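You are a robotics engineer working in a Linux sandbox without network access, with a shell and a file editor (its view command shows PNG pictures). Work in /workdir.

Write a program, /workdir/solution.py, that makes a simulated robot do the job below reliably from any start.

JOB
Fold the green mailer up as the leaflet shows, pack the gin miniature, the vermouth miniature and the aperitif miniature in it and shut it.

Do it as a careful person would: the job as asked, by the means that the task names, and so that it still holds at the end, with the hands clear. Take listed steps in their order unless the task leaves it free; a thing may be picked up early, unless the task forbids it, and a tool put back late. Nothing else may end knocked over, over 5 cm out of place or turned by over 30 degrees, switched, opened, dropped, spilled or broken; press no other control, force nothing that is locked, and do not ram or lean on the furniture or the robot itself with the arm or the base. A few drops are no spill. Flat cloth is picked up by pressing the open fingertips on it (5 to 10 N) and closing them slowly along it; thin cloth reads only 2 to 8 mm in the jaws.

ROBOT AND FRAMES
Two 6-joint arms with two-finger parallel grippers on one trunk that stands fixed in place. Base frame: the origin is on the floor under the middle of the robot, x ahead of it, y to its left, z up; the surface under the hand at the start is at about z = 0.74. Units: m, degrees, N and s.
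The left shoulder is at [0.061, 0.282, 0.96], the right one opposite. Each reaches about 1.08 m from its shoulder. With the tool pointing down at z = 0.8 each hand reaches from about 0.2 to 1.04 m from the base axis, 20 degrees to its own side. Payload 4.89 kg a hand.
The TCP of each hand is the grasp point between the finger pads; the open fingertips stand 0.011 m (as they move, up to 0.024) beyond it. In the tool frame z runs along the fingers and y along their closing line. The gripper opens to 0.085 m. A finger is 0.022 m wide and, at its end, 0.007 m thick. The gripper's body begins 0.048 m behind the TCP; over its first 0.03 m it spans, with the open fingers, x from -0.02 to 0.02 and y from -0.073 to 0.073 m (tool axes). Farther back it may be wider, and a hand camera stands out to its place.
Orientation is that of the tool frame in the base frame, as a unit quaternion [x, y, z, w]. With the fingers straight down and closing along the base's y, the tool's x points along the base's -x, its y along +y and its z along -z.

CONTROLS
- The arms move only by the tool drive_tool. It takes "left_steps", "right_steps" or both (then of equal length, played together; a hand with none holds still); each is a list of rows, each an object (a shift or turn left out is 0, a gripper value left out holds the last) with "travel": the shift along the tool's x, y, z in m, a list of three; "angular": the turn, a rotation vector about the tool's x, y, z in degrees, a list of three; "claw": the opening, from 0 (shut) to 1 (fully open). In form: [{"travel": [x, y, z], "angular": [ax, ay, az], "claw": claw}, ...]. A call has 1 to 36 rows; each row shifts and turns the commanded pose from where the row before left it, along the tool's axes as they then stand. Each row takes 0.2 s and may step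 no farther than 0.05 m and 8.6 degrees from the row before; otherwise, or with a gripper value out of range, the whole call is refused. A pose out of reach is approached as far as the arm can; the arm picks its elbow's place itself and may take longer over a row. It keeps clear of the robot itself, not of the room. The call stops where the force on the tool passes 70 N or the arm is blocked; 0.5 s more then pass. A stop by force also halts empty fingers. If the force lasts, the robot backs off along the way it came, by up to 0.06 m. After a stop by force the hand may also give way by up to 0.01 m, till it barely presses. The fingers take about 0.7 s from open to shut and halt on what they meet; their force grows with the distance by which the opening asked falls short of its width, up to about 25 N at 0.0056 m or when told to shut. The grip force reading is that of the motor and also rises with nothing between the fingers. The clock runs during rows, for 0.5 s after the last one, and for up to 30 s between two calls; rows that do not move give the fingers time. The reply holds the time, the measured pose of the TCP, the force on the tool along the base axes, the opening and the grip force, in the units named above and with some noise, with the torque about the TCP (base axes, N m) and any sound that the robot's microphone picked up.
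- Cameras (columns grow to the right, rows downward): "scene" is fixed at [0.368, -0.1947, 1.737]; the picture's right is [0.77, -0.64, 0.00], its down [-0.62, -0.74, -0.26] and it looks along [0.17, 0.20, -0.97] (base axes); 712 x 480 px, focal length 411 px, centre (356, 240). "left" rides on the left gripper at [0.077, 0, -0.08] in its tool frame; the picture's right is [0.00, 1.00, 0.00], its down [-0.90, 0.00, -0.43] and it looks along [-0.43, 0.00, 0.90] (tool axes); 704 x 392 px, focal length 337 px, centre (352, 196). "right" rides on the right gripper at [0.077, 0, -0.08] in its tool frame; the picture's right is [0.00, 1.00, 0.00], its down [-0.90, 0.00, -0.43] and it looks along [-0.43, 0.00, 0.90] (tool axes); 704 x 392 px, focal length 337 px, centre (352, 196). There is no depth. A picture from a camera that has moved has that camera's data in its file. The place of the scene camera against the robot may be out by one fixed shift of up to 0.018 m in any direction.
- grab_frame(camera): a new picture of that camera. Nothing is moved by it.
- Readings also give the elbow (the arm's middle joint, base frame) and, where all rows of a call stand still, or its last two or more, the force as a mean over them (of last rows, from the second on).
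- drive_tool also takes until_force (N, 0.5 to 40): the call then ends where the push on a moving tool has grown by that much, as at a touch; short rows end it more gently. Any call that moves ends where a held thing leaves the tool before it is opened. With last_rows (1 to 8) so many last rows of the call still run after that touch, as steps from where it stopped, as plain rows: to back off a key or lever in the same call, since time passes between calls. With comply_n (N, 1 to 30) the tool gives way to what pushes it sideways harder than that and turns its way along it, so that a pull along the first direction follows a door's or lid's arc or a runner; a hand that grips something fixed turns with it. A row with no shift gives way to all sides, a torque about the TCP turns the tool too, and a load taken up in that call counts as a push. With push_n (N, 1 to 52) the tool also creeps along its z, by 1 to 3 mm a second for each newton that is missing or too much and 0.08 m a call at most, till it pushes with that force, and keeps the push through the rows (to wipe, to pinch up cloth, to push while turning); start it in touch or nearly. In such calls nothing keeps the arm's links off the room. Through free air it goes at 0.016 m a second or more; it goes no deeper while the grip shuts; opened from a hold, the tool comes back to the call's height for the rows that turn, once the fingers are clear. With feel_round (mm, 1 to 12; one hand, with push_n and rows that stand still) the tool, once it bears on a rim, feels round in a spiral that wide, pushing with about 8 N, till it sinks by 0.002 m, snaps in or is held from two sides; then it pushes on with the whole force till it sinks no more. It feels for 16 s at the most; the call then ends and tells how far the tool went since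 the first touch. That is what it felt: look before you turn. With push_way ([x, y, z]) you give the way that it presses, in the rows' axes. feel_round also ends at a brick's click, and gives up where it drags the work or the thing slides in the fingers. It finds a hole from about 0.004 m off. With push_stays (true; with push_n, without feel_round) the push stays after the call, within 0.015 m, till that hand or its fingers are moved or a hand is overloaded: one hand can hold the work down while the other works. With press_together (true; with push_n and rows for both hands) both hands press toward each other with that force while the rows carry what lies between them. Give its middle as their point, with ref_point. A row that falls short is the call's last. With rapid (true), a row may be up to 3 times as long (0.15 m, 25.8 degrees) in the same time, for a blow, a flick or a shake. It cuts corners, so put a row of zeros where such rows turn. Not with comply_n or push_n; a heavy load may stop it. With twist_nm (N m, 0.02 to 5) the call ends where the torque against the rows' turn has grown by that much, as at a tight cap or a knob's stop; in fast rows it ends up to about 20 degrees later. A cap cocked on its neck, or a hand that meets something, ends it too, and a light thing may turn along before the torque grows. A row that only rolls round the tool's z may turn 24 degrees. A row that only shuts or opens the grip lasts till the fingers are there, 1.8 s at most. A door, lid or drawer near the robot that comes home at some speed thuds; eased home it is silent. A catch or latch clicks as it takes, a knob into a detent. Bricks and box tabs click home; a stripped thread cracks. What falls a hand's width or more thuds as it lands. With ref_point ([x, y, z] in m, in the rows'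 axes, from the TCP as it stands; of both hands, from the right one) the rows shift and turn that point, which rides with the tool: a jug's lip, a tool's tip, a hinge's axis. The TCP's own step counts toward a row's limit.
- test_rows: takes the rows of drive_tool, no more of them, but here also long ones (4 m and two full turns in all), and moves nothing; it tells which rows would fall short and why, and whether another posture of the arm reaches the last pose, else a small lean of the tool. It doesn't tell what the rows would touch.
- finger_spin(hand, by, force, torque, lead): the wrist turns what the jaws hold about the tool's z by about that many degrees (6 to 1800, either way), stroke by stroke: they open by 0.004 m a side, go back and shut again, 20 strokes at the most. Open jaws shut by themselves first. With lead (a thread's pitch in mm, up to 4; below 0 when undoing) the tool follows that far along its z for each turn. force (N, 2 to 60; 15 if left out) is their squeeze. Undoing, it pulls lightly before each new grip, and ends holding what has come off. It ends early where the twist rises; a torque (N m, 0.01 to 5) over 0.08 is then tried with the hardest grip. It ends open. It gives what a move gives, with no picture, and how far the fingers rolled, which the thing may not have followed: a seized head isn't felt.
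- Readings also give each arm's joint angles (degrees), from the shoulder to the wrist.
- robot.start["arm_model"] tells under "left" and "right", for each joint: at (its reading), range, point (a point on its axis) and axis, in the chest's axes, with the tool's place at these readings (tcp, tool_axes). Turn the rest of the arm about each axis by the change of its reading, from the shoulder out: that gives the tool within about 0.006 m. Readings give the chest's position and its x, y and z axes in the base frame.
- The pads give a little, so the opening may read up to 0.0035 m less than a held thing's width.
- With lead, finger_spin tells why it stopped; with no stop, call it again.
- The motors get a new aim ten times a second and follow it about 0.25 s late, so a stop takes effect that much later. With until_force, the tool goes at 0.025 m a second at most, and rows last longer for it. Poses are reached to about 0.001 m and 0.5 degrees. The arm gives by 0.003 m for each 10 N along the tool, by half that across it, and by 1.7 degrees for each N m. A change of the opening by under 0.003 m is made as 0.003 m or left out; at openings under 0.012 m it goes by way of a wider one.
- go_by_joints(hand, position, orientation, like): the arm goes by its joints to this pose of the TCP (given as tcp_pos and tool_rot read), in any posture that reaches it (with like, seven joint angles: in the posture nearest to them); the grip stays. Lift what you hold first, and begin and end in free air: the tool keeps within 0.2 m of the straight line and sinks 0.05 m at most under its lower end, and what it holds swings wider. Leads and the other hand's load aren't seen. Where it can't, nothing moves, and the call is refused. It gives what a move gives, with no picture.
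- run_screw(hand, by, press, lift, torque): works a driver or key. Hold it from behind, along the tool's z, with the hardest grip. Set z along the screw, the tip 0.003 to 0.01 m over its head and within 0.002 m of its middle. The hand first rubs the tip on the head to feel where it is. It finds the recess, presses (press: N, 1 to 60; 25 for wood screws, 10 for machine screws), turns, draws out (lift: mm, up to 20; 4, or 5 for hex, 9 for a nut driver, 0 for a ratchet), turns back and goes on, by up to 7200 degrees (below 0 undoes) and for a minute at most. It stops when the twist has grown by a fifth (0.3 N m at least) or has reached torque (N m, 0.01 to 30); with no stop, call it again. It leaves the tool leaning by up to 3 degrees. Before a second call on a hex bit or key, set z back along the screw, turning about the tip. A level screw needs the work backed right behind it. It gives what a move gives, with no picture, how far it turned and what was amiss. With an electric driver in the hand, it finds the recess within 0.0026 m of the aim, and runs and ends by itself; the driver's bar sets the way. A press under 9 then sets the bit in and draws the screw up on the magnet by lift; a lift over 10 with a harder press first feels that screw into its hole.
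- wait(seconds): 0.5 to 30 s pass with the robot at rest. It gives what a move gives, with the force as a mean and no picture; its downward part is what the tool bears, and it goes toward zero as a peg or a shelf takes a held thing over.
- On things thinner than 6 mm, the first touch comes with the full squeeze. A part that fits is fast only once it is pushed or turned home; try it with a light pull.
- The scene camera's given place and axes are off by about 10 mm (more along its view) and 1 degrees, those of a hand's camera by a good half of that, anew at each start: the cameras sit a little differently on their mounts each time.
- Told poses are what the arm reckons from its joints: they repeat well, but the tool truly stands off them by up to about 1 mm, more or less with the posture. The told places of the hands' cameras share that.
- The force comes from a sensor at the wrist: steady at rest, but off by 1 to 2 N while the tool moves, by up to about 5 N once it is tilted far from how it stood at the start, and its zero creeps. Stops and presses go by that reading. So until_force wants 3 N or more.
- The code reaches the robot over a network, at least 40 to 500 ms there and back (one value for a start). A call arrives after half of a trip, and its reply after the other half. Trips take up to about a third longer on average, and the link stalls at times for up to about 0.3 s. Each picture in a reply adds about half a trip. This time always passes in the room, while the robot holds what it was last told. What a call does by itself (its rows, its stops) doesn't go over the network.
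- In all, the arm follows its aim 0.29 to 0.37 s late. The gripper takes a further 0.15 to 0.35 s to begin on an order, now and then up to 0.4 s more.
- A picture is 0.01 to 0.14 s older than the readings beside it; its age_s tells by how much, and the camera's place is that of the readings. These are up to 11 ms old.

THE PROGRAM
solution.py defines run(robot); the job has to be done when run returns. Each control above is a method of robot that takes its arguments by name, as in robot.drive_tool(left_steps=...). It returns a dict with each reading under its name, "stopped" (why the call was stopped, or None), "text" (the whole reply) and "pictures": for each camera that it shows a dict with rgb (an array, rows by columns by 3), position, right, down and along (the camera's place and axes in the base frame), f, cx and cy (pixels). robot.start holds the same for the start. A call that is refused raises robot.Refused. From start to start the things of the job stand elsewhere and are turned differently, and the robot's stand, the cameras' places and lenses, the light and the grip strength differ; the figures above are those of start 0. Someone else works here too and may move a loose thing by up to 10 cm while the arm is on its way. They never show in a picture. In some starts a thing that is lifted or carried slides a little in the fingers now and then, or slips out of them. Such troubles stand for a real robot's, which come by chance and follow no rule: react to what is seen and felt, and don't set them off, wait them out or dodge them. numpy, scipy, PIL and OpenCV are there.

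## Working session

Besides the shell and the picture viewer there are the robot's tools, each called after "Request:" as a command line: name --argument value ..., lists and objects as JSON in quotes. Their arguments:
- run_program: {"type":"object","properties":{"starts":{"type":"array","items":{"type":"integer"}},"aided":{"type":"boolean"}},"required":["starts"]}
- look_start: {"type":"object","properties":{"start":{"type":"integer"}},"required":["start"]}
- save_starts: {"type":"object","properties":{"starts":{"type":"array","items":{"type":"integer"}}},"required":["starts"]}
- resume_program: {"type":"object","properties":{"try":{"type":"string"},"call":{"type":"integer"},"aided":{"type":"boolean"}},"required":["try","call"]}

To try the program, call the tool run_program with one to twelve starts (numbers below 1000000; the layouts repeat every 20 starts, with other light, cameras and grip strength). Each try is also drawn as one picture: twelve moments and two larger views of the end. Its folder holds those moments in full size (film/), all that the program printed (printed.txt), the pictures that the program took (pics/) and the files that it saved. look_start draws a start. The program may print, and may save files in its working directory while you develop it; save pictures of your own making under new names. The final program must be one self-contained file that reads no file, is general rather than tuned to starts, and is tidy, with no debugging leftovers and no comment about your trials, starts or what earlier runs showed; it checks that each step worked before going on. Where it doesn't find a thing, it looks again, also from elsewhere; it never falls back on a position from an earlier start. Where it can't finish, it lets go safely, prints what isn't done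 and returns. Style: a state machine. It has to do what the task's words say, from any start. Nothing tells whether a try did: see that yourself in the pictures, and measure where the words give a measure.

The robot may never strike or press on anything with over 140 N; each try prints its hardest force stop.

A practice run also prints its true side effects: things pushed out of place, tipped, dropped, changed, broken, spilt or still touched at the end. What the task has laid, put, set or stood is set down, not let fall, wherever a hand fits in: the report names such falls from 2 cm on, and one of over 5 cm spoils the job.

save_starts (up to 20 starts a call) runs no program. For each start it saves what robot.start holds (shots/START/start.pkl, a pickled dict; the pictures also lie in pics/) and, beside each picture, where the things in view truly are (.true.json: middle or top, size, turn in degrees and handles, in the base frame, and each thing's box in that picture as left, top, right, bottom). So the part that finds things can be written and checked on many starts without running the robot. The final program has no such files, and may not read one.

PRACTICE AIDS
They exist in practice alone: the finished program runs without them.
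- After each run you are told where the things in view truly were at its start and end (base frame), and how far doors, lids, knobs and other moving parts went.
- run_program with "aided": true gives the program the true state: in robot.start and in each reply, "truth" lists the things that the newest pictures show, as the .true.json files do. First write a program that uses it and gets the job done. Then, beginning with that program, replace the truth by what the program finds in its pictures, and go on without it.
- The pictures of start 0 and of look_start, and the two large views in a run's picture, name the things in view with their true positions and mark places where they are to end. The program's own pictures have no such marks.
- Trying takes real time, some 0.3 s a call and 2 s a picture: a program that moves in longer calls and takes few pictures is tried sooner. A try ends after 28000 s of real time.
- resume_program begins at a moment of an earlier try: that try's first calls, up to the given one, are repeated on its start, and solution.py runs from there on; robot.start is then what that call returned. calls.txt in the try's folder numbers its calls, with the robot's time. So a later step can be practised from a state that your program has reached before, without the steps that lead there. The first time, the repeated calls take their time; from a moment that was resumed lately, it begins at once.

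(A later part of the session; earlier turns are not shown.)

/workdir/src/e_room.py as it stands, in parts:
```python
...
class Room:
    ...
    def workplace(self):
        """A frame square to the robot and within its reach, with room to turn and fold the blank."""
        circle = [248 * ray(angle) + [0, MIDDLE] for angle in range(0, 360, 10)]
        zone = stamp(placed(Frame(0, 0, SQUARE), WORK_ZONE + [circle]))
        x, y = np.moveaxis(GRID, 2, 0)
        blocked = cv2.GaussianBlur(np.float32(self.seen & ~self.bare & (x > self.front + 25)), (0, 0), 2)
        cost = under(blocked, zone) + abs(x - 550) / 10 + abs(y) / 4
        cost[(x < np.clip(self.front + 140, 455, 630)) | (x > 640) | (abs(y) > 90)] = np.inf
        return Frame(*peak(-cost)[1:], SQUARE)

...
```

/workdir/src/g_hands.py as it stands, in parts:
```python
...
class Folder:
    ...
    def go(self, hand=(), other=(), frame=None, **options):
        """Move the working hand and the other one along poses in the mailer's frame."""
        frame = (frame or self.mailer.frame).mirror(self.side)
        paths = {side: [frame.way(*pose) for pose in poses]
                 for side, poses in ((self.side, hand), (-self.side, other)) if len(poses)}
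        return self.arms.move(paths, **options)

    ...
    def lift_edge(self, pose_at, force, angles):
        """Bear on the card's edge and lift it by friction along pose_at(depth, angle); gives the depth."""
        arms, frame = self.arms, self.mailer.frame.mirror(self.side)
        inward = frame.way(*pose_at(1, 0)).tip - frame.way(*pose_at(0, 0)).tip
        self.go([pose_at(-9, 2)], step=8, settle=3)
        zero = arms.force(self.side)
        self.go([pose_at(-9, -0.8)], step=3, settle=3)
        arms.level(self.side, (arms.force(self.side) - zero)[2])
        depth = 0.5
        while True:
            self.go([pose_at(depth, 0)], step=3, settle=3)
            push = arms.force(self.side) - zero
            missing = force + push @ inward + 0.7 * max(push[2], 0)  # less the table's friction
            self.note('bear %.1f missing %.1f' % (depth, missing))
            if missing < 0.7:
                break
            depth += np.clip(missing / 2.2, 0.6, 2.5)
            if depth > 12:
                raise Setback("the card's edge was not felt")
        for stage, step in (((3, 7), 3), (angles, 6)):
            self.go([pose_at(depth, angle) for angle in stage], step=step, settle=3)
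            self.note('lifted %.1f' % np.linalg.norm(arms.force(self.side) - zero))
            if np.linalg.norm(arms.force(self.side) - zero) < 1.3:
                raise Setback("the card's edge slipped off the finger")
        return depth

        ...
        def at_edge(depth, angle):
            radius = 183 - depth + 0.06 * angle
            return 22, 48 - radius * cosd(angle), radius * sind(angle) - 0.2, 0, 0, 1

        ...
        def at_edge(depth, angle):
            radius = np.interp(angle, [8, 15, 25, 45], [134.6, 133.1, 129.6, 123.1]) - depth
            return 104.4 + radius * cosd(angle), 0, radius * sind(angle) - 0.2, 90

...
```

Request:
resume_program --try "054_start0" --call 178 --aided true

```text
start 0: the program crashed; ended at 426 s after 10 calls; force stops 0; side effects: kit box is still touched; kit box right inner is still touched; picture: runs/055_start0/film.png
truly, at the start (base frame, m): green mailer middle [0.614, -0.12, 0.742], turned -14.0 degrees; gin miniature middle [0.52, 0.189, 0.75], turned -7.0 degrees; green mailer inside top [0.615, -0.116, 0.743], turned -14.0 degrees; vermouth miniature middle [0.805, 0.244, 0.75], turned -55.0 degrees; aperitif miniature middle [0.56, -0.345, 0.75], turned 149.0 degrees; green mailer tuck flap middle [0.679, 0.14, 0.742], turned to 0.0 degrees (shut 90.0, open 0.0); green mailer front wall middle [0.592, -0.208, 0.742], turned to -0.0 degrees (shut 90.0, open 0.0); green mailer right front ear middle [0.705, -0.235, 0.742], turned to -0.0 degrees (shut 90.0, open 0.0); copper tray middle [0.645, 0.495, 0.751], turned -90.0 degrees; green mailer left front ear middle [0.48, -0.179, 0.742], turned to -0.0 degrees (shut 90.0, open 0.0); green mailer lid middle [0.658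, 0.056, 0.742], turned to 0.0 degrees (shut 90.0, open 0.0); green mailer left lid wing middle [0.555, 0.082, 0.742], turned to 0.0 degrees (shut 90.0, open 0.0); green mailer right outer wall middle [0.737, -0.15, 0.742], turned to -0.0 degrees (shut 90.0, open 0.0); green mailer right lid wing middle [0.761, 0.031, 0.742], turned to -0.0 degrees (shut 90.0, open 0.0); green mailer right wall top middle [0.771, -0.159, 0.742], turned to -0.0 degrees (shut 90.0, open 0.0); green mailer left outer wall middle [0.492, -0.089, 0.742], turned to -0.1 degrees (shut 90.0, open 0.0)
truly, at the end (base frame, m): green mailer middle [0.593, 0.003, 0.741], turned -90.0 degrees; gin miniature middle [0.692, 0.308, 0.75], turned 90.0 degrees; green mailer inside top [0.597, 0.003, 0.743], turned -90.0 degrees; vermouth miniature middle [0.836, 0.299, 0.75], turned 90.0 degrees; aperitif miniature middle [0.557, -0.356, 0.75], turned -91.0 degrees; green mailer left front ear middle [0.556, 0.096, 0.776], turned to 84.5 degrees (shut 90.0, open 0.0); green mailer right inner wall middle [0.592, -0.166, 0.797], turned to 14.6 degrees (shut 90.0, open 0.0); green mailer left back ear middle [0.632, 0.096, 0.777], turned to 83.3 degrees (shut 90.0, open 0.0); green mailer front wall middle [0.529, 0.003, 0.773], turned to 81.6 degrees (shut 90.0, open 0.0); green mailer left outer wall middle [0.594, 0.129, 0.741], turned to 0.0 degrees (shut 90.0, open 0.0); green mailer back wall middle [0.657, 0.003, 0.774], turned to 80.6 degrees (shut 90.0, open 0.0); green mailer right wall top middle [0.592, -0.154, 0.764], turned to 40.8 degrees (shut 90.0, open 0.0); green mailer right lid wing middle [0.67, -0.104, 0.863], turned to 0.1 degrees (shut 90.0, open 0.0); green mailer left wall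 top middle [0.594, 0.165, 0.742], turned to 1.0 degrees (shut 90.0, open 0.0); green mailer right outer wall middle [0.592, -0.122, 0.751], turned to 17.2 degrees (shut 90.0, open 0.0); green mailer right back ear middle [0.631, -0.09, 0.777], turned to 82.7 degrees (shut 90.0, open 0.0)
truly, parts that move: green mailer tuck flap turns from 90 (shut) to 0 (open) degrees: 0 at the start, 0 to 2 on the way, 1 at the end; green mailer front wall turns from 90 (shut) to 0 (open) degrees: -0 at the start, -0 to 149 on the way, 81.6 at the end; green mailer right front ear turns from 90 (shut) to 0 (open) degrees: -0 at the start, -25.5 to 162.6 on the way, 84.8 at the end; green mailer left front ear turns from 90 (shut) to 0 (open) degrees: -0 at the start, -25.5 to 161.7 on the way, 84.5 at the end; green mailer lid turns from 90 (shut) to 0 (open) degrees: 0 at the start, 0 to 12.1 on the way, 1.3 at the end; green mailer left lid wing turns from 90 (shut) to 0 (open) degrees: 0 at the start, 0 to 0.1 on the way, 0.1 at the end; green mailer right outer wall turns from 90 (shut) to 0 (open) degrees: -0 at the start, -0 to 17.2 on the way, 17.2 at the end; green mailer right lid wing turns from 90 (shut) to 0 (open) degrees: -0 at the start, -0 to 0.1 on the way, 0.1 at the end
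Traceback (most recent call last):
  File "solution.py", line 1305, in run
    if 'experiment' in globals(): return experiment(J)
                                         ~~~~~~~~~~^^^
  File "solution.py", line 1323, in experiment
    QUIET=True; J.hold_floor(); J.lift_side(5.5); QUIET=False; N('lifted')
                                ~~~~~~~~~~~^^^^^
  File "solution.py", line 878, in lift_side
    self.lift_edge(at_edge, force, (15, 20, 25, 35, 45))
    ~~~~~~~~~~~~~~^^^^^^^^^^^^^^^^^^^^^^^^^^^^^^^^^^^^^^
  File "solution.py", line 785, in lift_edge
    raise Setback("the card's edge slipped off the finger")
<run_path>.Setback: the card's edge slipped off the finger
```

```bash
cd /workdir && dev/L | sed 's/ | [lr] -4[0-9.,-]* F / H /'
```

```text
(no output)
```

```bash
cd /workdir && python3 - <<'E'
def sub(f,a,b):
    s=open(f).read(); assert s.count(a)==1,(f,a,s.count(a)); open(f,'w').write(s.replace(a,b))
G='src/g_hands.py'
sub(G,'''        self.lift_edge(at_edge, force, (15, 20, 25, 35, 45))
''','''        depth = self.lift_edge(at_edge, force, (15, 20, 25))
        self.go([at_edge(depth, 35), at_edge(depth, 45)], step=8)
''')
sub(G,"pose_at(-9, 2)","pose_at(-6, 2)"); sub(G,"pose_at(-9, -0.8)","pose_at(-6, -0.8)")
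sub('src/e_room.py',"self.front + 140, 455, 630)) | (x > 640)","self.front + 148, 455, 640)) | (x > 650)")
E
dev/mk -e /tmp/e1.py 054_start0 178
```

```text
(no output)
```

Request:
resume_program --try "054_start0" --call 178 --aided true

```text
start 0: the program crashed; ended at 472 s after 47 calls; force stops 0; side effects: kit box is still touched; picture: runs/056_start0/film.png
truly, at the start (base frame, m): green mailer middle [0.614, -0.12, 0.742], turned -14.0 degrees; gin miniature middle [0.52, 0.189, 0.75], turned -7.0 degrees; green mailer inside top [0.615, -0.116, 0.743], turned -14.0 degrees; vermouth miniature middle [0.805, 0.244, 0.75], turned -55.0 degrees; aperitif miniature middle [0.56, -0.345, 0.75], turned 149.0 degrees; green mailer tuck flap middle [0.679, 0.14, 0.742], turned to 0.0 degrees (shut 90.0, open 0.0); green mailer front wall middle [0.592, -0.208, 0.742], turned to -0.0 degrees (shut 90.0, open 0.0); green mailer right front ear middle [0.705, -0.235, 0.742], turned to -0.0 degrees (shut 90.0, open 0.0); copper tray middle [0.645, 0.495, 0.751], turned -90.0 degrees; green mailer left front ear middle [0.48, -0.179, 0.742], turned to -0.0 degrees (shut 90.0, open 0.0); green mailer lid middle [0.658, 0.056, 0.742], turned to 0.0 degrees (shut 90.0, open 0.0); green mailer left lid wing middle [0.555, 0.082, 0.742], turned to 0.0 degrees (shut 90.0, open 0.0); green mailer right outer wall middle [0.737, -0.15, 0.742], turned to -0.0 degrees (shut 90.0, open 0.0); green mailer right lid wing middle [0.761, 0.031, 0.742], turned to -0.0 degrees (shut 90.0, open 0.0); green mailer right wall top middle [0.771, -0.159, 0.742], turned to -0.0 degrees (shut 90.0, open 0.0); green mailer left outer wall middle [0.492,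 -0.089, 0.742], turned to -0.1 degrees (shut 90.0, open 0.0)
truly, at the end (base frame, m): green mailer middle [0.594, 0.003, 0.741], turned -90.0 degrees; gin miniature middle [0.692, 0.308, 0.75], turned 90.0 degrees; green mailer inside top [0.598, 0.003, 0.743], turned -90.0 degrees; vermouth miniature middle [0.836, 0.299, 0.75], turned 90.0 degrees; aperitif miniature middle [0.557, -0.356, 0.75], turned -91.0 degrees; green mailer left front ear middle [0.557, 0.095, 0.776], turned to 84.4 degrees (shut 90.0, open 0.0); green mailer left back ear middle [0.632, 0.096, 0.776], turned to 83.2 degrees (shut 90.0, open 0.0); green mailer right inner wall middle [0.593, -0.116, 0.808], turned to 69.3 degrees (shut 90.0, open 0.0); green mailer front wall middle [0.53, 0.003, 0.773], turned to 81.7 degrees (shut 90.0, open 0.0); green mailer left outer wall middle [0.594, 0.129, 0.742], turned to 0.0 degrees (shut 90.0, open 0.0); green mailer back wall middle [0.658, 0.002, 0.774], turned to 80.7 degrees (shut 90.0, open 0.0); green mailer right lid wing middle [0.671, -0.104, 0.863], turned to 0.1 degrees (shut 90.0, open 0.0); green mailer right front ear middle [0.556, -0.089, 0.776], turned to 84.8 degrees (shut 90.0, open 0.0); green mailer right wall top middle [0.593, -0.141, 0.787], turned to 35.4 degrees (shut 90.0, open 0.0); green mailer right back ear middle [0.631, -0.091, 0.776], turned to 82.8 degrees (shut 90.0, open 0.0); green mailer right outer wall middle [0.593, -0.116, 0.763], turned to 40.1 degrees (shut 90.0, open 0.0)
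truly, parts that move: green mailer tuck flap turns from 90 (shut) to 0 (open) degrees: 0 at the start, 0 to 0 on the way, 0 at the end; green mailer front wall turns from 90 (shut) to 0 (open) degrees: -0 at the start, -0 to 82.1 on the way, 81.7 at the end; green mailer right front ear turns from 90 (shut) to 0 (open) degrees: -0 at the start, -0 to 93.4 on the way, 84.8 at the end; green mailer left front ear turns from 90 (shut) to 0 (open) degrees: -0 at the start, -0 to 84.5 on the way, 84.4 at the end; green mailer lid turns from 90 (shut) to 0 (open) degrees: 0 at the start, 0 to 1.3 on the way, 1.3 at the end; green mailer left lid wing turns from 90 (shut) to 0 (open) degrees: 0 at the start, 0 to 0.1 on the way, 0.1 at the end; green mailer right outer wall turns from 90 (shut) to 0 (open) degrees: -0 at the start, -0 to 90.8 on the way, 40.1 at the end; green mailer right lid wing turns from 90 (shut) to 0 (open) degrees: -0 at the start, -0 to 0.1 on the way, 0.1 at the end
Traceback (most recent call last):
  File "solution.py", line 1306, in run
    if 'experiment' in globals(): return experiment(J)
                                         ~~~~~~~~~~^^^
  File "solution.py", line 1337, in experiment
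    J.go([roll_pose(90, 110, 0)]); J.leave_floor(); J.observe()
    ~~~~^^^^^^^^^^^^^^^^^^^^^^^^^
  File "solution.py", line 751, in go
    return self.arms.move(paths, **options)
           ~~~~~~~~~~~~~~^^^^^^^^^^^^^^^^^^
  File "solution.py", line 191, in move
    raise Setback(stopped or next(line for line in self.reply["text"].splitlines() if "out of reach" in line))
<run_path>.Setback: stopped in row 2 (right hand): the held thing left the tool; the commanded pose is now the measured one
```

```bash
cd /workdir && dev/L | sed 's/ | [lr] -4[0-9.,-]* F / H /'
```

```text
  #192 lifted 0.0,0.0 r 255.5,-0.9,39.6 F 0.1,-0.7,-0.9 H -2.7,-5.1,22.1 rT=16 
  #195 up 0.0,0.0 r 94.0,-1.6,113.7 F 1.3,-0.6,0.4 H -2.3,-4.3,21.8 rBE=86 rFE=87 rI=8 rO=77 rT=32 
  #197 over 0.0,0.0 r 82.5,-1.9,69.3 F 1.3,-1.1,1.5 w70 H -2.3,-4.0,21.7 rBE=96 rFE=93 rI=27 rO=91 rT=65 
  #199 240 0.0,0.0 r 93.1,-2.1,21.3 F -0.3,-0.9,1.0 w70 H -2.2,-4.0,21.9 rBE=91 rFE=90 rI=84 rO=89 
  #201 68 0.0,0.0 r 102.2,-2.1,10.3 F -1.7,-1.2,1.0 w70 H -2.2,-3.8,21.8 rI=98 rT=64 
  #203 40 0.0,0.0 r 88.0,-1.8,9.3 F -0.3,-1.0,-1.2 w40 H -1.9,-3.9,21.8 rI=102 rT=61 
  #205 24 0.0,0.0 r 88.3,-2.5,10.2 F -1.7,-2.0,-1.4 w24 H -2.0,-3.6,21.7 rI=109 
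  #207 pinch 0.0,0.0 r 90.7,-2.0,10.4 F 4.6,-0.0,-1.0 w9 H -2.3,-3.8,22.0 rI=118 
  #209 z10 0.0,0.0 r 90.6,-1.9,10.4 F 5.5,-3.0,0.9 w9 H -2.4,-3.3,21.3  
  #211 z8 0.0,0.0 r 90.6,-1.8,10.3 F 4.1,-2.2,6.4 w9 H -2.1,-2.5,21.0  
  #213 z6 0.0,1.0 r 90.6,-1.8,10.3 F 4.8,-3.9,11.2 w9 H -2.0,-2.5,21.2  
  #215 open 0.0,1.0 r 88.9,-2.3,10.8 F 0.0,0.1,-1.1 w40 H -2.3,-3.2,21.6 rI=107 rT=56 
  #218 press 0.0,1.0 r 89.0,-3.1,71.8 F 0.2,-4.4,14.7 H -1.6,-2.1,20.9 rBE=84 rFE=85 rI=82 rO=37 rT=39 
  #220 press 0.0,1.0 r 88.7,-3.0,71.4 F 0.4,-5.3,19.4 H -1.8,-1.7,20.7  
  #222 press 0.0,1.0 r 88.1,-2.8,71.0 F 0.4,-6.4,26.2 H -1.6,-1.6,20.4 rBE=87 
  #224 press 0.0,1.0 r 88.3,-2.6,70.7 F 0.3,-5.5,30.1 H -1.4,-1.4,20.5  
```

```bash
cd /workdir; ls; ls src dev; wc -l src/*.py
```

```text
__pycache__
dev
pics
runs
shots
solution.py
src
start0
v
dev:
L
base0.py
base1.py
dry.py
geo.py
mk
model.py
mont.py
rect.py
st1.py
st1_ok.py
vt1.py
vt2.py
vt3.py
vt4.py
vt5.py
vt6.py
vt7.py

src:
a_core.py
b_card.py
c_eyes.py
d_bottles.py
e_room.py
f_poses.py
g_hands.py
h_carry.py
i_job.py
x_collect.py
x_dev.py
x_t.py
z_debug.py
  192 src/a_core.py
   77 src/b_card.py
  204 src/c_eyes.py
   92 src/d_bottles.py
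   73 src/e_room.py
   95 src/f_poses.py
  207 src/g_hands.py
  111 src/h_carry.py
  186 src/i_job.py
   40 src/x_collect.py
   58 src/x_dev.py
   16 src/x_t.py
   18 src/z_debug.py
 1369 total
```

```bash
cd /workdir; cat src/a_core.py src/b_card.py src/f_poses.py
```

```text
"""Fold the green mailer, pack the three miniatures in it and shut it.

Lengths are in mm, angles in degrees, heights from the table top.  In the mailer's frame x runs
along its long side, y points from the front wall to the lid, and the origin lies under the middle
of its floor.  Side +1 is the right hand's, side -1 the left hand's.
"""
from collections import Counter, namedtuple

import cv2
import numpy as np
from scipy.spatial.transform import Rotation

TABLE = 740.0
FULL_GAP = 85.2
HAND = {1: "right", -1: "left"}
SIDES = (1, -1)


class Setback(Exception):
    """A step did not go as planned; the hands back off and the robot looks again."""


class Defeat(Exception):
    """A step has failed too often."""


# ---------------------------------------------------------------- geometry

def sind(angle):
    return np.sin(np.radians(angle))


def cosd(angle):
    return np.cos(np.radians(angle))


def ray(angle):
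    return np.array([cosd(angle), sind(angle)])


def bearing(vector):
    return np.degrees(np.arctan2(vector[1], vector[0]))


def wrap(angle):
    return (angle + 180) % 360 - 180


def turn(x=0.0, y=0.0, z=0.0):
    """The matrix of a rotation vector."""
    return cv2.Rodrigues(np.radians([x, y, z]))[0]


def finger_reach(gap):
    """How far the fingertips stand beyond the TCP at this opening."""
    return np.sqrt(57.5 ** 2 - (gap / 2 - 5.7) ** 2) - 33


def hand_axes(yaw, lean_x=0.0, lean_y=0.0):
    """Fingers down with the camera on -y, then yawed, then the wrist leant toward +x and +y."""
    down = np.array([[0, -1, 0], [-1, 0, 0], [0, 0, -1.0]])
    return turn(x=-lean_y) @ turn(y=lean_x) @ turn(z=yaw) @ down


Way = namedtuple("Way", "tip axes gap")  # a hand's fingertip middle, tool axes and opening


class Frame:
    """A place on the table.  With side -1 the ways made in it are mirrored in x."""

    def __init__(self, x, y, yaw, side=1):
        self.xy, self.yaw, self.side = np.array([x, y], float), float(yaw), side
        self.origin, self.axes = np.array([x, y, TABLE]), turn(z=yaw)

    def mirror(self, side):
        return Frame(*self.xy, self.yaw, side)

    def shifted(self, x=0.0, y=0.0, yaw=0.0):
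        return Frame(*self.to_base([x, y, 0])[:2], self.yaw + yaw, self.side)

    def to_base(self, points):
        return (np.asarray(points, float) * [self.side, 1, 1]) @ self.axes.T + self.origin

    def to_local(self, points):
        return (np.asarray(points, float) - self.origin) @ self.axes * [self.side, 1, 1]

    def way(self, x, y, z, yaw=0.0, lean_x=0.0, lean_y=0.0, gap=0.0):
        axes = self.axes @ hand_axes(self.side * yaw, self.side * lean_x, lean_y)
        return Way(self.to_base([x, y, z]), axes, gap)


def raised(way, height):
    return way._replace(tip=way.tip + [0, 0, height])


# ---------------------------------------------------------------- arms

class Arms:
    """Drives the fingertips along lists of ways and keeps the latest readings."""

    DOWN = np.diag([-1.0, 1.0, -1.0])

    def __init__(self, robot):
        self.robot = robot
        self.reply = robot.wait(seconds=0.5)
        self.heard = ""
        self.aim = {}
        for side in SIDES:
            gap = min(1000 * self.reading(side, "gripper_width"), FULL_GAP)
            self.aim[side] = Way(None, None, float(gap))
            self.sync(side)

    def reading(self, side, name):
        return np.array(self.reply[f"{HAND[side]}_{name}"], float)

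    def gap(self, side):
        return float(1000 * self.reading(side, "gripper_width"))

    def force(self, side):
        return self.reading(side, "wrist_force")

    def measured(self, side):
        axes = Rotation.from_quat(self.reading(side, "tool_rot")).as_matrix()
        gap = self.aim[side].gap
        return Way(1000 * self.reading(side, "tcp_pos") + axes[:, 2] * finger_reach(gap), axes, gap)

    def sync(self, *sides):
        """Count further moves from where these hands are read to be; they must be free."""
        for side in sides:
            self.aim[side] = self.measured(side)

    def level(self, side, force):
        """Count heights from the table that this hand presses with force."""
        if force > 1:
            tip = self.aim[side].tip
            self.aim[side] = self.aim[side]._replace(tip=np.array([*tip[:2], TABLE - force / 2.7]))

    @staticmethod
    def azimuth(side, way):
        """The direction of the arm's plane; the wrist rolls up to 175 degrees either way of it."""
        wrist = (way.tip - 260 * way.axes[:, 2])[:2] - [60, -420 * side]
        return bearing(wrist) - side * np.degrees(np.arcsin(134 / max(np.hypot(*wrist), 135)))

    def split(self, side, way):
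        """A way's orientation as a tilt and a roll that lies within the wrist's range."""
        axis = np.cross([0, 0, -1.0], way.axes[:, 2])
        tilt = axis / max(np.linalg.norm(axis), 1e-9) * np.degrees(np.arccos(np.clip(-way.axes[2, 2], -1, 1)))
        roll = bearing((turn(*-tilt) @ way.axes @ self.DOWN)[:, 0])
        middle = self.azimuth(side, way)
        return np.array([tilt[0], tilt[1], middle + wrap(roll - middle)])

    def roll(self, side, way):
        return self.split(side, way)[2] - self.azimuth(side, way)

    def plan(self, paths, step):
        """The rows of drive_tool for these paths, with both hands reaching each way together."""
        rows = {side: [] for side in paths}
        for index in range(max(map(len, paths.values()))):
            legs, count = {}, 1
            for side, path in paths.items():
                start, end = self.aim[side], path[min(index, len(path) - 1)]
                here, there = (way.tip - way.axes[:, 2] * finger_reach(way.gap) for way in (start, end))
                first, last = self.split(side, start), self.split(side, end)
                swing = np.hypot(*(last - first)[:2]) + abs(last[2] - first[2])
                count = max(count, int(np.ceil(max(np.linalg.norm(there - here) / step, swing / 8) - 1e-3)))
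                legs[side] = (start.axes, (there - here) / 1000, first, last, end)
            for side, (axes, shift, first, last, end) in legs.items():
                for tilt_x, tilt_y, roll in np.linspace(first, last, count + 1)[1:]:
                    after = turn(tilt_x, tilt_y) @ turn(z=roll) @ self.DOWN
                    rows[side].append({"travel": (axes.T @ shift / count).tolist(),
                                       "angular": Rotation.from_matrix(axes.T @ after).as_rotvec(True).tolist(),
                                       "claw": end.gap / FULL_GAP})
                    axes = after
                self.aim[side] = end
        return rows

    def move(self, paths, step=45, settle=0, touch=None):
        """Follow {side: ways}.  With touch (N), stop at contact and tell whether there was one."""
        rows = self.plan(paths, step)
        rows = {side: steps + [{}] * settle for side, steps in rows.items()}
        options = {"until_force": touch} if touch else {}
        for first in range(0, len(next(iter(rows.values()))), 36):
            batch = {f"{HAND[side]}_steps": steps[first:first + 36] for side, steps in rows.items()}
            self.reply = self.robot.drive_tool(**batch, **options)
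            self.heard += "".join(line for line in self.reply["text"].splitlines() if "heard" in line)
            stopped = self.reply["stopped"]
            if stopped or "out of reach" in self.reply["text"]:
                self.sync(*SIDES)
                if touch and stopped and "as was asked" in stopped:
                    return True
                raise Setback(stopped or next(line for line in self.reply["text"].splitlines() if "out of reach" in line))
        return False


# ---------------------------------------------------------------- the mailer's shape

def oblong(x0, x1, y0, y1):
    return [(x0, y0), (x1, y0), (x1, y1), (x0, y1)]


def make_panels():
    """{name: (parent, point on its crease, direction away from the crease, outline)} of the flat blank."""
    front = [(-90, -124), (-10, -124), (-7, -117), (0, -114), (7, -117), (10, -124), (90, -124), (90, -59), (-90, -59)]
    tuck = [(77, 238.7), (77, 279), (73, 288), (66, 295), (57, 298)]
    ear = [(90, 62), (141, 62.5), (144.5, 66.5), (144.5, 106), (119, 120), (90, 122)]
    wing = [(82, 126), (101, 132), (112, 141), (124, 154), (137.5, 174), (137.5, 212.5), (82, 232.5)]
    panels = {
        "floor": (None, None, None, oblong(-93.4, 93.4, -59, 59)),
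        "front": ("floor", (0, -59), (0, -1), front),
        "back": ("floor", (0, 59), (0, 1), oblong(-90, 90, 59, 124)),
        "lid": ("back", (0, 124), (0, 1), oblong(-82, 82, 124, 238.7)),
        "tuck": ("lid", (0, 238.7), (0, 1), tuck + [(-x, y) for x, y in tuck[::-1]]),
    }
    for side in SIDES:
        for name, parent, crease, outline in (
                ("front ear", "front", 90, [(x, -y) for x, y in ear]),
                ("back ear", "back", 90, ear),
                ("wing", "lid", 82, wing),
                ("outer", "floor", 93.4, oblong(93.4, 158.4, -60.5, 60.5)),
                ("top", ("outer", side), 158.4, oblong(158.4, 165, -57, 57)),
                ("inner", ("top", side), 165, [(165, -56), (228, -53.5), (228, 53.5), (165, 56)])):
            panels[name, side] = (parent, (side * crease, 0), (side, 0), [(side * x, y) for x, y in outline])
    return panels


def rim_points(outline, spacing=7):
    """Points along an outline, each with a second one a step further along and a third a step outside."""
    corners = np.array(outline, float)
    sense = np.sign(cv2.contourArea(np.float32(corners), oriented=True))
    points = []
    for start, end in zip(corners, np.roll(corners, -1, axis=0)):
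        length = np.linalg.norm(end - start)
        along = (end - start) / length
        count = max(1, round(length / spacing))
        for share in (np.arange(count) + 0.5) / count:
            point = start + share * (end - start)
            points.append([point, point + along, point + sense * np.array([along[1], -along[0]])])
    return np.array(points)


PANELS = make_panels()
OUTLINES = {name: np.array(panel[3], float) for name, panel in PANELS.items()}
RIMS = {name: rim_points(outline) for name, outline in OUTLINES.items()}
HALF_CARD = 1.5


class Mailer:
    """Where the mailer stands and how far each crease is folded."""

    def __init__(self, frame, angles=()):
        self.frame, self.angles = frame, dict(angles)
        self.places = {"floor": (frame.axes, frame.to_base([0, 0, HALF_CARD]))}
        for name, (parent, point, way, _) in PANELS.items():
            if parent:
                axes, origin = self.places[parent]
                fold = turn(way[1] * self[name], -way[0] * self[name])
                crease = np.array([*point, 0.0])
                self.places[name] = (axes @ fold, origin + axes @ (crease - fold @ crease))

    def __getitem__(self, name):
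        return self.angles.get(name, 0.0)

    def folded(self, angles):
        return Mailer(self.frame, {**self.angles, **angles})

    def on_face(self, name, points, eye):
        """Points of the flat blank, as they lie on that face of a panel which is turned to the eye."""
        axes, origin = self.places[name]
        return points @ axes[:, :2].T + origin + axes[:, 2] * np.copysign(HALF_CARD, (eye - origin) @ axes[:, 2])


# ---------------------------------------------------------------- fingertip poses
# A pose is (x, y, z, yaw, lean_x, lean_y, gap) in the mailer's frame, mirrored for the left hand.

def behind_panel(angle, lean, length=65.0, depth=15.0, half=11.0):
    """Where a fingertip pushes a panel that is raised by angle: (inward, up) from its crease.

    The finger, half as thick as half and leaning inward by lean, reaches depth below the panel's edge.
    """
    along, outward = np.array([-cosd(angle), sind(angle)]), np.array([-sind(angle), -cosd(angle)])
    up, inward = np.array([sind(lean), cosd(lean)]), np.array([cosd(lean), -sind(lean)])
    face = HALF_CARD * outward + [0, HALF_CARD]
    if angle < 90 + lean:
        return face + length * along - depth * up - half * inward
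    return face + (length - depth) * along - half * inward


def front_pose(angle, x, lean, lean_x=0):
    inward, z = behind_panel(angle, lean)
    return x, -59 + inward, z + 0.5, 0, lean_x, lean


def back_pose(angle, x, lean_x, length=239):
    inward, z = behind_panel(angle, 0, length, 25, 8)
    return x, 59 - inward, z + 3, 90, lean_x


def lid_lift_pose(angle):
    """Under the tuck flap's side edge, with the back wall raised by angle."""
    share = np.interp(angle, [10, 40, 90], [0, 0.7, 1])
    y = 59 + 203 * cosd(angle) + np.interp(angle, [10, 60, 110], [0, 10, 14])
    return 76 - 12 * share, y, 203 * sind(angle) - 22 - 8 * share, 90, 40


def flap_pose(angle, crease, way, radius, stance):
    """Behind a flap on an upright crease that is folded toward -y (way 1) or +y (way -1)."""
    outward, axes = np.array([sind(angle), way * cosd(angle), 0]), hand_axes(*stance)
    stand_off = 11 * abs(outward @ axes[:, 0]) + 7.3 * abs(outward @ axes[:, 1]) + HALF_CARD
    return (*(crease + radius * np.array([cosd(angle), -way * sind(angle), 0]) + stand_off * outward), *stance)


def ear_pose(way, angle, z=13):
    if way > 0:
        stances, z = ([90, 90, 90, 60, 60, 60], [45, 45, 45, 32, 32, 10], [15, 15, 0, -18, -22, -30]), z + 2
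    else:
        stances = [0] * 6, [0, 0, 22, 30, 20, 8], [-15, -15, -15, -5, 5, 8]
    stance = [np.interp(angle, [-55, 0, 45, 90, 135, 170], row) for row in stances]
    return flap_pose(angle, [90, 59 * way, z], way, 44, stance)


def wing_pose(angle):
    stances = [0, 0, 0, 20, 30, 10, 0], [20, 30, 42, 45, 35, 25, 15], [30, 28, 15, 0, -22, -33, -35]
    stance = [np.interp(angle, [0, 30, 60, 90, 120, 150, 170], row) for row in stances]
    return flap_pose(angle, [82, 60.5, 108], 1, 38, stance)


def side_pose(angle):
    """Behind the side's three panels while they rise as one."""
    lean = np.interp(angle, [30, 90], [30, 0])
    x, z = [93.4, HALF_CARD] + 135 * ray(angle) - 22 * ray(90 - lean) + 12 * ray(-lean)
    return x, 0, z, 0, lean, -8


def roll_pose(x, z, gap=70):
    """The inner finger's pad at x, the other finger outside the wall."""
    return x + gap / 2, 0, z, 0, 0, -8, gap


def over_wall(angle, radius, stand_off):
    """(x, z) behind the inner wall as it turns about the wall's top."""
    return [90, 66.5] + radius * ray(angle) + stand_off * ray(angle - 90)


def on_lid(opening, distance, bend=0.0, beyond=0.0):
    """(y, z) on the outside of the lid, or beyond it on the tuck flap, with the lid open by opening."""
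    tuck = opening - bend
    return ([59, 66.5] + distance * ray(180 - opening) + beyond * ray(180 - tuck)
            + HALF_CARD * ray(90 - tuck))


def tuck_pose(opening, bend, beyond, lean=5):
    """On the tuck flap's outer face."""
    y, z = on_lid(opening, 114.7, bend, beyond) + 11 * np.sign(ray(-lean) @ ray(90 - opening + bend)) * ray(-lean)
    return -20, y, z, 0, -12, lean


def tuck_edge_pose(y, z, lean=0):
    """The finger's rear face at y, against the tuck flap's edge."""
    return -20, y - 11 * cosd(lean), z + 11 * sind(lean), 0, -12, lean


def lid_pose(opening):
    y, z = on_lid(opening, 92)
    return 40, y + 7, z, 90, 22, 15
```

```bash
cd /workdir; cat src/g_hands.py; cat /tmp/e1.py
```

```text
# ---------------------------------------------------------------- folding

class Folder:
    """The hands' moves on the mailer.  One hand works, the other one holds; side tells which."""

    def __init__(self, robot):
        self.arms, self.eyes = Arms(robot), Eyes(robot)
        self.mailer = None
        self.side = 1

    def go(self, hand=(), other=(), frame=None, **options):
        """Move the working hand and the other one along poses in the mailer's frame."""
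        frame = (frame or self.mailer.frame).mirror(self.side)
        paths = {side: [frame.way(*pose) for pose in poses]
                 for side, poses in ((self.side, hand), (-self.side, other)) if len(poses)}
        return self.arms.move(paths, **options)

    def both(self, frame, *poses):
        self.arms.move({side: [frame.mirror(side).way(*pose) for pose in poses] for side in SIDES}, settle=1)

    def confirm(self):
        """Just before touching the mailer, see that it still lies where it was."""

    def note(self, tag):
        pass

    def lift_edge(self, pose_at, force, angles):
        """Bear on the card's edge and lift it by friction along pose_at(depth, angle); gives the depth."""
        arms, frame = self.arms, self.mailer.frame.mirror(self.side)
        inward = frame.way(*pose_at(1, 0)).tip - frame.way(*pose_at(0, 0)).tip
        self.go([pose_at(-6, 2)], step=8, settle=3)
        zero = arms.force(self.side)
        self.go([pose_at(-6, -0.8)], step=3, settle=3)
        arms.level(self.side, (arms.force(self.side) - zero)[2])
        depth = 0.5
        while True:
            self.go([pose_at(depth, 0)], step=3, settle=3)
            push = arms.force(self.side) - zero
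            missing = force + push @ inward + 0.7 * max(push[2], 0)  # less the table's friction
            self.note('bear %.1f missing %.1f' % (depth, missing))
            if missing < 0.7:
                break
            depth += np.clip(missing / 2.2, 0.6, 2.5)
            if depth > 12:
                raise Setback("the card's edge was not felt")
        for stage, step in (((3, 7), 3), (angles, 6)):
            self.go([pose_at(depth, angle) for angle in stage], step=step, settle=3)
            self.note('lifted %.1f' % np.linalg.norm(arms.force(self.side) - zero))
            if np.linalg.norm(arms.force(self.side) - zero) < 1.3:
                raise Setback("the card's edge slipped off the finger")
        return depth

    def hold_floor(self):
        self.go(other=[(-55, -8, 110, -90, -10), (-45, -8, 15, -90, -10)])
        self.go(other=[(-45, -8, -5, -90, -10)], step=6)

    def leave_floor(self):
        self.go(other=[(-55, -8, 110, -90, -10)])

    def hold_back(self):
        self.go([(22, -135, 100, 0, 0, 1)], [(22, 80, 100, 0, -20, 15)], settle=1)
        self.confirm()
        self.go([(22, -160, 12, 0, 0, 1)], [(22, 80, 15, 0, -20, 15)], step=25)
        self.go(other=[(22, 77, -4, 0, -20, 15)], step=5)

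    def lift_front(self, force):
        """Lift the front edge, which sets the back crease: the front then stays off the table."""
        def at_edge(depth, angle):
            radius = 183 - depth + 0.06 * angle
            return 22, 48 - radius * cosd(angle), radius * sind(angle) - 0.2, 0, 0, 1

        depth = self.lift_edge(at_edge, force, (14, 20, 27, 37))
        self.go([at_edge(depth + 1, 25), at_edge(depth + 1, 20), at_edge(depth - 4, 15), at_edge(depth - 14, 15)], step=8)

    def raise_front(self):
        """From under the lifted front, press the floor flat and raise the front wall."""
        self.go([(22, -150, 12, 0, 0, -35), (22, -112, 12, 0, 0, -35)], step=10)
        self.go(other=[(22, 80, 30, 0, -20, 15), (0, 0, 35, -90, -30), (0, 0, 0, -90, -30)], step=8, settle=2)
        self.note('floor down')
        self.go([front_pose(angle, 22, np.clip(angle - 115, -35, 0)) for angle in range(30, 101, 10)], step=10, settle=2)
        self.go([front_pose(angle, 22, -35) for angle in (80, 60, 45)] + [(32, -135, 80, 0, 0, -35)], step=15)
        self.note('front')

    def raise_back(self):
        """Raise the back wall and the lid from under the tuck flap."""
        self.go([(200, -50, 150, 45, 30), (200, 230, 100, 90, 40), (120, 259, 30, 90, 40)])
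        self.go([(110, 259, 14, 90, 40), lid_lift_pose(10)], step=10)
        self.go([lid_lift_pose(angle) for angle in (15, 20, 30, 40, 50, 60, 70, 80, 92)], step=20, settle=2)
        self.go([lid_lift_pose(angle) for angle in (70, 50, 35)] + [(150, 240, 130, 90, 40)], step=25)
        self.go([(220, 100, 220, 90, 30)], [(-20, -15, 100, -90, -30)])

    def crease_back(self):
        """Fold the back wall far forward, so that it stays upright when it springs back."""
        self.go([(200, 200, 260, 90, 20), (-20, 275, 220, 90, 20)], [(-148, 0, 100, -90, -30)], settle=1)
        self.confirm()
        self.go(other=[(-148, 0, 20, -90, -30)])
        self.go([(-20, 275, 130, 90, 20)], [(-148, 0, -1, -90, -30)], step=12)
        self.go([back_pose(angle, -20, 20) for angle in range(45, 126, 10)], step=25)
        inward = [back_pose(angle, -20, 20, length) for angle, length in ((130, 160), (135, 100), (140, 80))]
        self.go(inward, step=15)
        self.go([back_pose(angle, -20, 20, 80) for angle in (150, 160, 168)], step=3, settle=2)
        self.note('back')
        self.go([back_pose(150, -20, 20, 80), inward[2], inward[0]]
                + [back_pose(angle, -20, 20) for angle in (120, 100, 80, 70)] + [(150, 160, 280, 90, 20)], step=25)

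    def crease_front(self):
        def pose(angle):
            return front_pose(angle, -25, np.clip(angle - 95, -35, 0), 8)

        self.go([(220, 30, 230, 45, 20), (100, -130, 150, 0, 8, -20), (-25, -140, 70, 0, 8, -35), pose(35)])
        self.go([pose(angle) for angle in range(50, 141, 10)], step=10)
        self.go([pose(155), pose(168)], step=3, settle=2)
        self.note('front')
        self.go([pose(angle) for angle in range(160, 60, -20)] + [(-25, -110, 100, 0, 8, -15)], step=15)
        self.go([(120, -110, 160, 30, 20, -15)], [(-170, 0, 100, -90, -30)])

    def crease_ear(self, way):
        yaw = 90 if way > 0 else 0
        stance = ear_pose(way, -50)[3:]
        self.go([(200, 60 * way, 130, yaw, 25), (190, 140 * way, 110, *stance), (125, 140 * way, 30, *stance),
                 (112, 125 * way, 15, *stance)])
        self.go([ear_pose(way, angle) for angle in (*range(-45, 151, 15), 160, 166)], step=10, settle=2)
        self.note('ear')
        self.go([ear_pose(way, 150), ear_pose(way, 130, 40), ear_pose(way, 120, 80), (150, -20, 110, yaw, 25, -10)], step=15)

    def square_back(self):
        self.go([(200, 120, 280, 90, 25), (50, 170, 260, 90, 25), back_pose(68, 50, 25)])
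        self.go([back_pose(angle, 50, 25) for angle in (80, 88, 93)], step=15, settle=2)
        self.go([back_pose(70, 50, 25), (200, 120, 260, 90, 25)], step=30)

    def square_front(self):
        self.go([(200, -100, 150, 0, 10, -20), (60, -110, 80, 0, 10, -20), front_pose(60, 60, -20, 10)])
        self.go([front_pose(angle, 60, -20, 10) for angle in (75, 85, 90)], step=6, settle=2)
        self.go([front_pose(60, 60, -20, 10), (100, -110, 100, 0, 10, -20), (220, -50, 120, 45, 10, -10)], step=30)

    def lift_side(self, force):
        """Lift the side's edge, so that a finger gets under it."""
        def at_edge(depth, angle):
            radius = np.interp(angle, [8, 15, 25, 45], [134.6, 133.1, 129.6, 123.1]) - depth
            return 104.4 + radius * cosd(angle), 0, radius * sind(angle) - 0.2, 90

        self.go([(250, 0, 110, 90), (250, 0, 12, 90)])
        depth = self.lift_edge(at_edge, force, (15, 20, 25))
        self.go([at_edge(depth, 35), at_edge(depth, 45)], step=8)
        self.go([(225, 0, 55, 90), (255, 0, 40, 90)], step=15, settle=2)
        self.note('left')

    def roll_side(self):
        """Raise the outer wall, roll the inner one over the ears and press its tabs into their slots."""
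        def over(angle, gap=70):
            x, z = over_wall(angle, 50, 3)
            return roll_pose(x + 7, z, gap)

        self.go([(260, 0, 30, 0, 35), (250, 0, 8, 0, 35)])
        self.go([(225, 0, 8, 0, 35)] + [side_pose(angle) for angle in range(15, 96, 10)], step=12, settle=2)
        self.go([over(105, 0), over(120, 20), over(135, 50), over(150), over(165), over(180)], step=8, settle=2)
        self.go([roll_pose(*over_wall(angle, radius, 4.8)) for angle, radius in ((195, 48), (210, 50), (225, 52), (240, 55))]
                + [roll_pose(66, 13), roll_pose(70, 10)], step=6, settle=2)
        self.go([roll_pose(75, 10.5), roll_pose(80, 11.5), roll_pose(85, 12.5)], step=3, settle=2)
        self.note('rolled')
        self.go([roll_pose(78, 11, 24)], step=8, settle=2)
        self.go([roll_pose(90, 11, 0)], step=5, settle=5)
        self.note('pinched')
        self.go([roll_pose(70, 12, 40)], step=5, settle=2)
        self.go([roll_pose(70, 85, 40)] + [roll_pose(90, 85, 0)] * 3 + [roll_pose(90, 74, 0)], step=20)
        self.go([roll_pose(90, 58, 0)], step=3, settle=2)
        self.note('pressed')
        self.go([roll_pose(90, 110, 0)])

    def crease_wing(self):
        self.go([(260, 20, 150, 0, 20, 15)], [(-70, -65, 130, -90, -20), (-35, -60, 82, -90, -20)], settle=1)
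        self.confirm()
        self.go(other=[(-35, -60, 63, -90, -20)], step=5)
        self.go([(220, 110, 120, 0, 20, 30), wing_pose(-25)])
        self.go([wing_pose(angle) for angle in (*range(0, 151, 15), 160, 170, 180)], step=10, settle=2)
        self.note('wing')
        self.go([wing_pose(angle) for angle in (160, 140, 120, 100, 85, 70)] + [(190, 30, 130, 0, 35)], step=20)
        self.go(other=[(-35, -60, 80, -90, -20), (-70, -90, 130, -90, -20)])

    def shut_lid(self):
        """Lower the lid, bend the tuck flap over the front wall, lead its edge inside and press it home."""
        front, rear = (90, 15, -40), (90, 20, 20)
        self.go([(150, -120, 130, 45, 15, -20)], [(-200, 60, 280, 0, -10), (-20, 100, 270, 0, -10, 10)], settle=1)
        self.confirm()
        self.go([(-15, -100, 70, *front), (-15, -65, 56, *front)], [tuck_pose(97, 0, 40, 10)])
        self.go(other=[tuck_pose(opening, 0, 40, 10) for opening in (90, 80, 70, 60, 52, 45)], step=15, settle=2)
        self.note('45')
        self.go([(40, -110, 50, *front), (220, -100, 80, 90, 20, -15), (250, 60, 100, 90, 20, 10)])
        self.go(other=[tuck_pose(opening, 0, 42) for opening in (35, 25, 15, 8, 2)], step=15, settle=2)
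        self.note('down')
        self.go([(180, 120, 80, *rear), (-17, 110, 60, *rear), (-17, 66, 30, *rear)])
        self.go(other=[tuck_pose(2, 15, 45), tuck_pose(2, 30, 48), tuck_pose(2, 43, 50)], step=8, settle=2)
        self.note('bent')
        self.go(other=[tuck_pose(2, 42, 58), tuck_edge_pose(-110, 33, 3), tuck_edge_pose(-110, 27)], step=5, settle=2)
        for edge in ((-102, 30), (-94, 38), (-80, 52), (-68, 71, -5), (-64, 75, -8), (-52, 77, -12), (-52, 65, -12)):
            self.go(other=[tuck_edge_pose(*edge)], step=5, settle=2)
        self.note('edge in')
        self.go([(-10, 110, 60, *rear), (60, 100, 170, *rear), lid_pose(58)])
        self.go([lid_pose(opening) for opening in (40, 30, 20)], step=8, settle=2)
        self.note('20')
        self.go(other=[tuck_edge_pose(-56, 76, -12), tuck_edge_pose(-90, 85, -12), (-150, -120, 130, 0, -15, -10)], step=15)
        self.go([lid_pose(12), lid_pose(6)], step=8, settle=2)
        self.go([lid_pose(-6)], step=4, settle=3, touch=20)
        self.note('pressed')
        self.go([lid_pose(20), (150, 0, 150, 90, 22)], step=10)
def experiment(J):
    A=J.arms
    def N(t): J.spy.grab_frame(camera='scene'); J.note(t+' '+f3(J.mailer.frame.mirror(J.side).to_local(1000*np.array(J.spy.T['green mailer']['centre']))[:2])); A.heard=''
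    def over(angle, gap=70):
        x, z = over_wall(angle, 50, 3)
        return roll_pose(x + 7, z, gap)
    for J.side in SIDES:
        global QUIET
        QUIET=True; J.hold_floor(); J.lift_side(5.5); QUIET=False; N('lifted')
        J.go([(260, 0, 30, 0, 35), (250, 0, 8, 0, 35)])
        J.go([(225, 0, 8, 0, 35)] + [side_pose(angle) for angle in range(15, 96, 10)], step=12, settle=2); N('up')
        J.go([over(105, 0), over(120, 20), over(135, 50), over(150), over(165), over(180)], step=8, settle=2); N('over')
        J.go([roll_pose(*over_wall(angle, radius, 4.8)) for angle, radius in ((195, 48), (210, 50), (225, 52), (240, 55))], step=6, settle=2); N('240')
        J.go([roll_pose(66, 13), roll_pose(68, 10)], step=6, settle=2); N('68')
        J.go([roll_pose(68, 10, g) for g in (62,54,46,40)], step=3, settle=2); N('40')
        J.go([roll_pose(77, 11, 24)], step=3, settle=3); N('24')
        J.go([roll_pose(89, 12, 0)], step=5, settle=5); N('pinch')
        for z in (10,8,6): J.go([roll_pose(89, z, 0)], step=3, settle=2); N('z%d'%z)
        J.go([roll_pose(70, 12, 40)], step=5, settle=2); N('open')
        J.go([roll_pose(70, 85, 40)] + [roll_pose(90, 85, 0)] * 3 + [roll_pose(90, 74, 0)], step=20)
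        for z in (66,63,60,58): J.go([roll_pose(90, z, 0)], step=3, settle=2); N('press')
        J.go([roll_pose(90, 110, 0)]); J.leave_floor(); J.observe()
```

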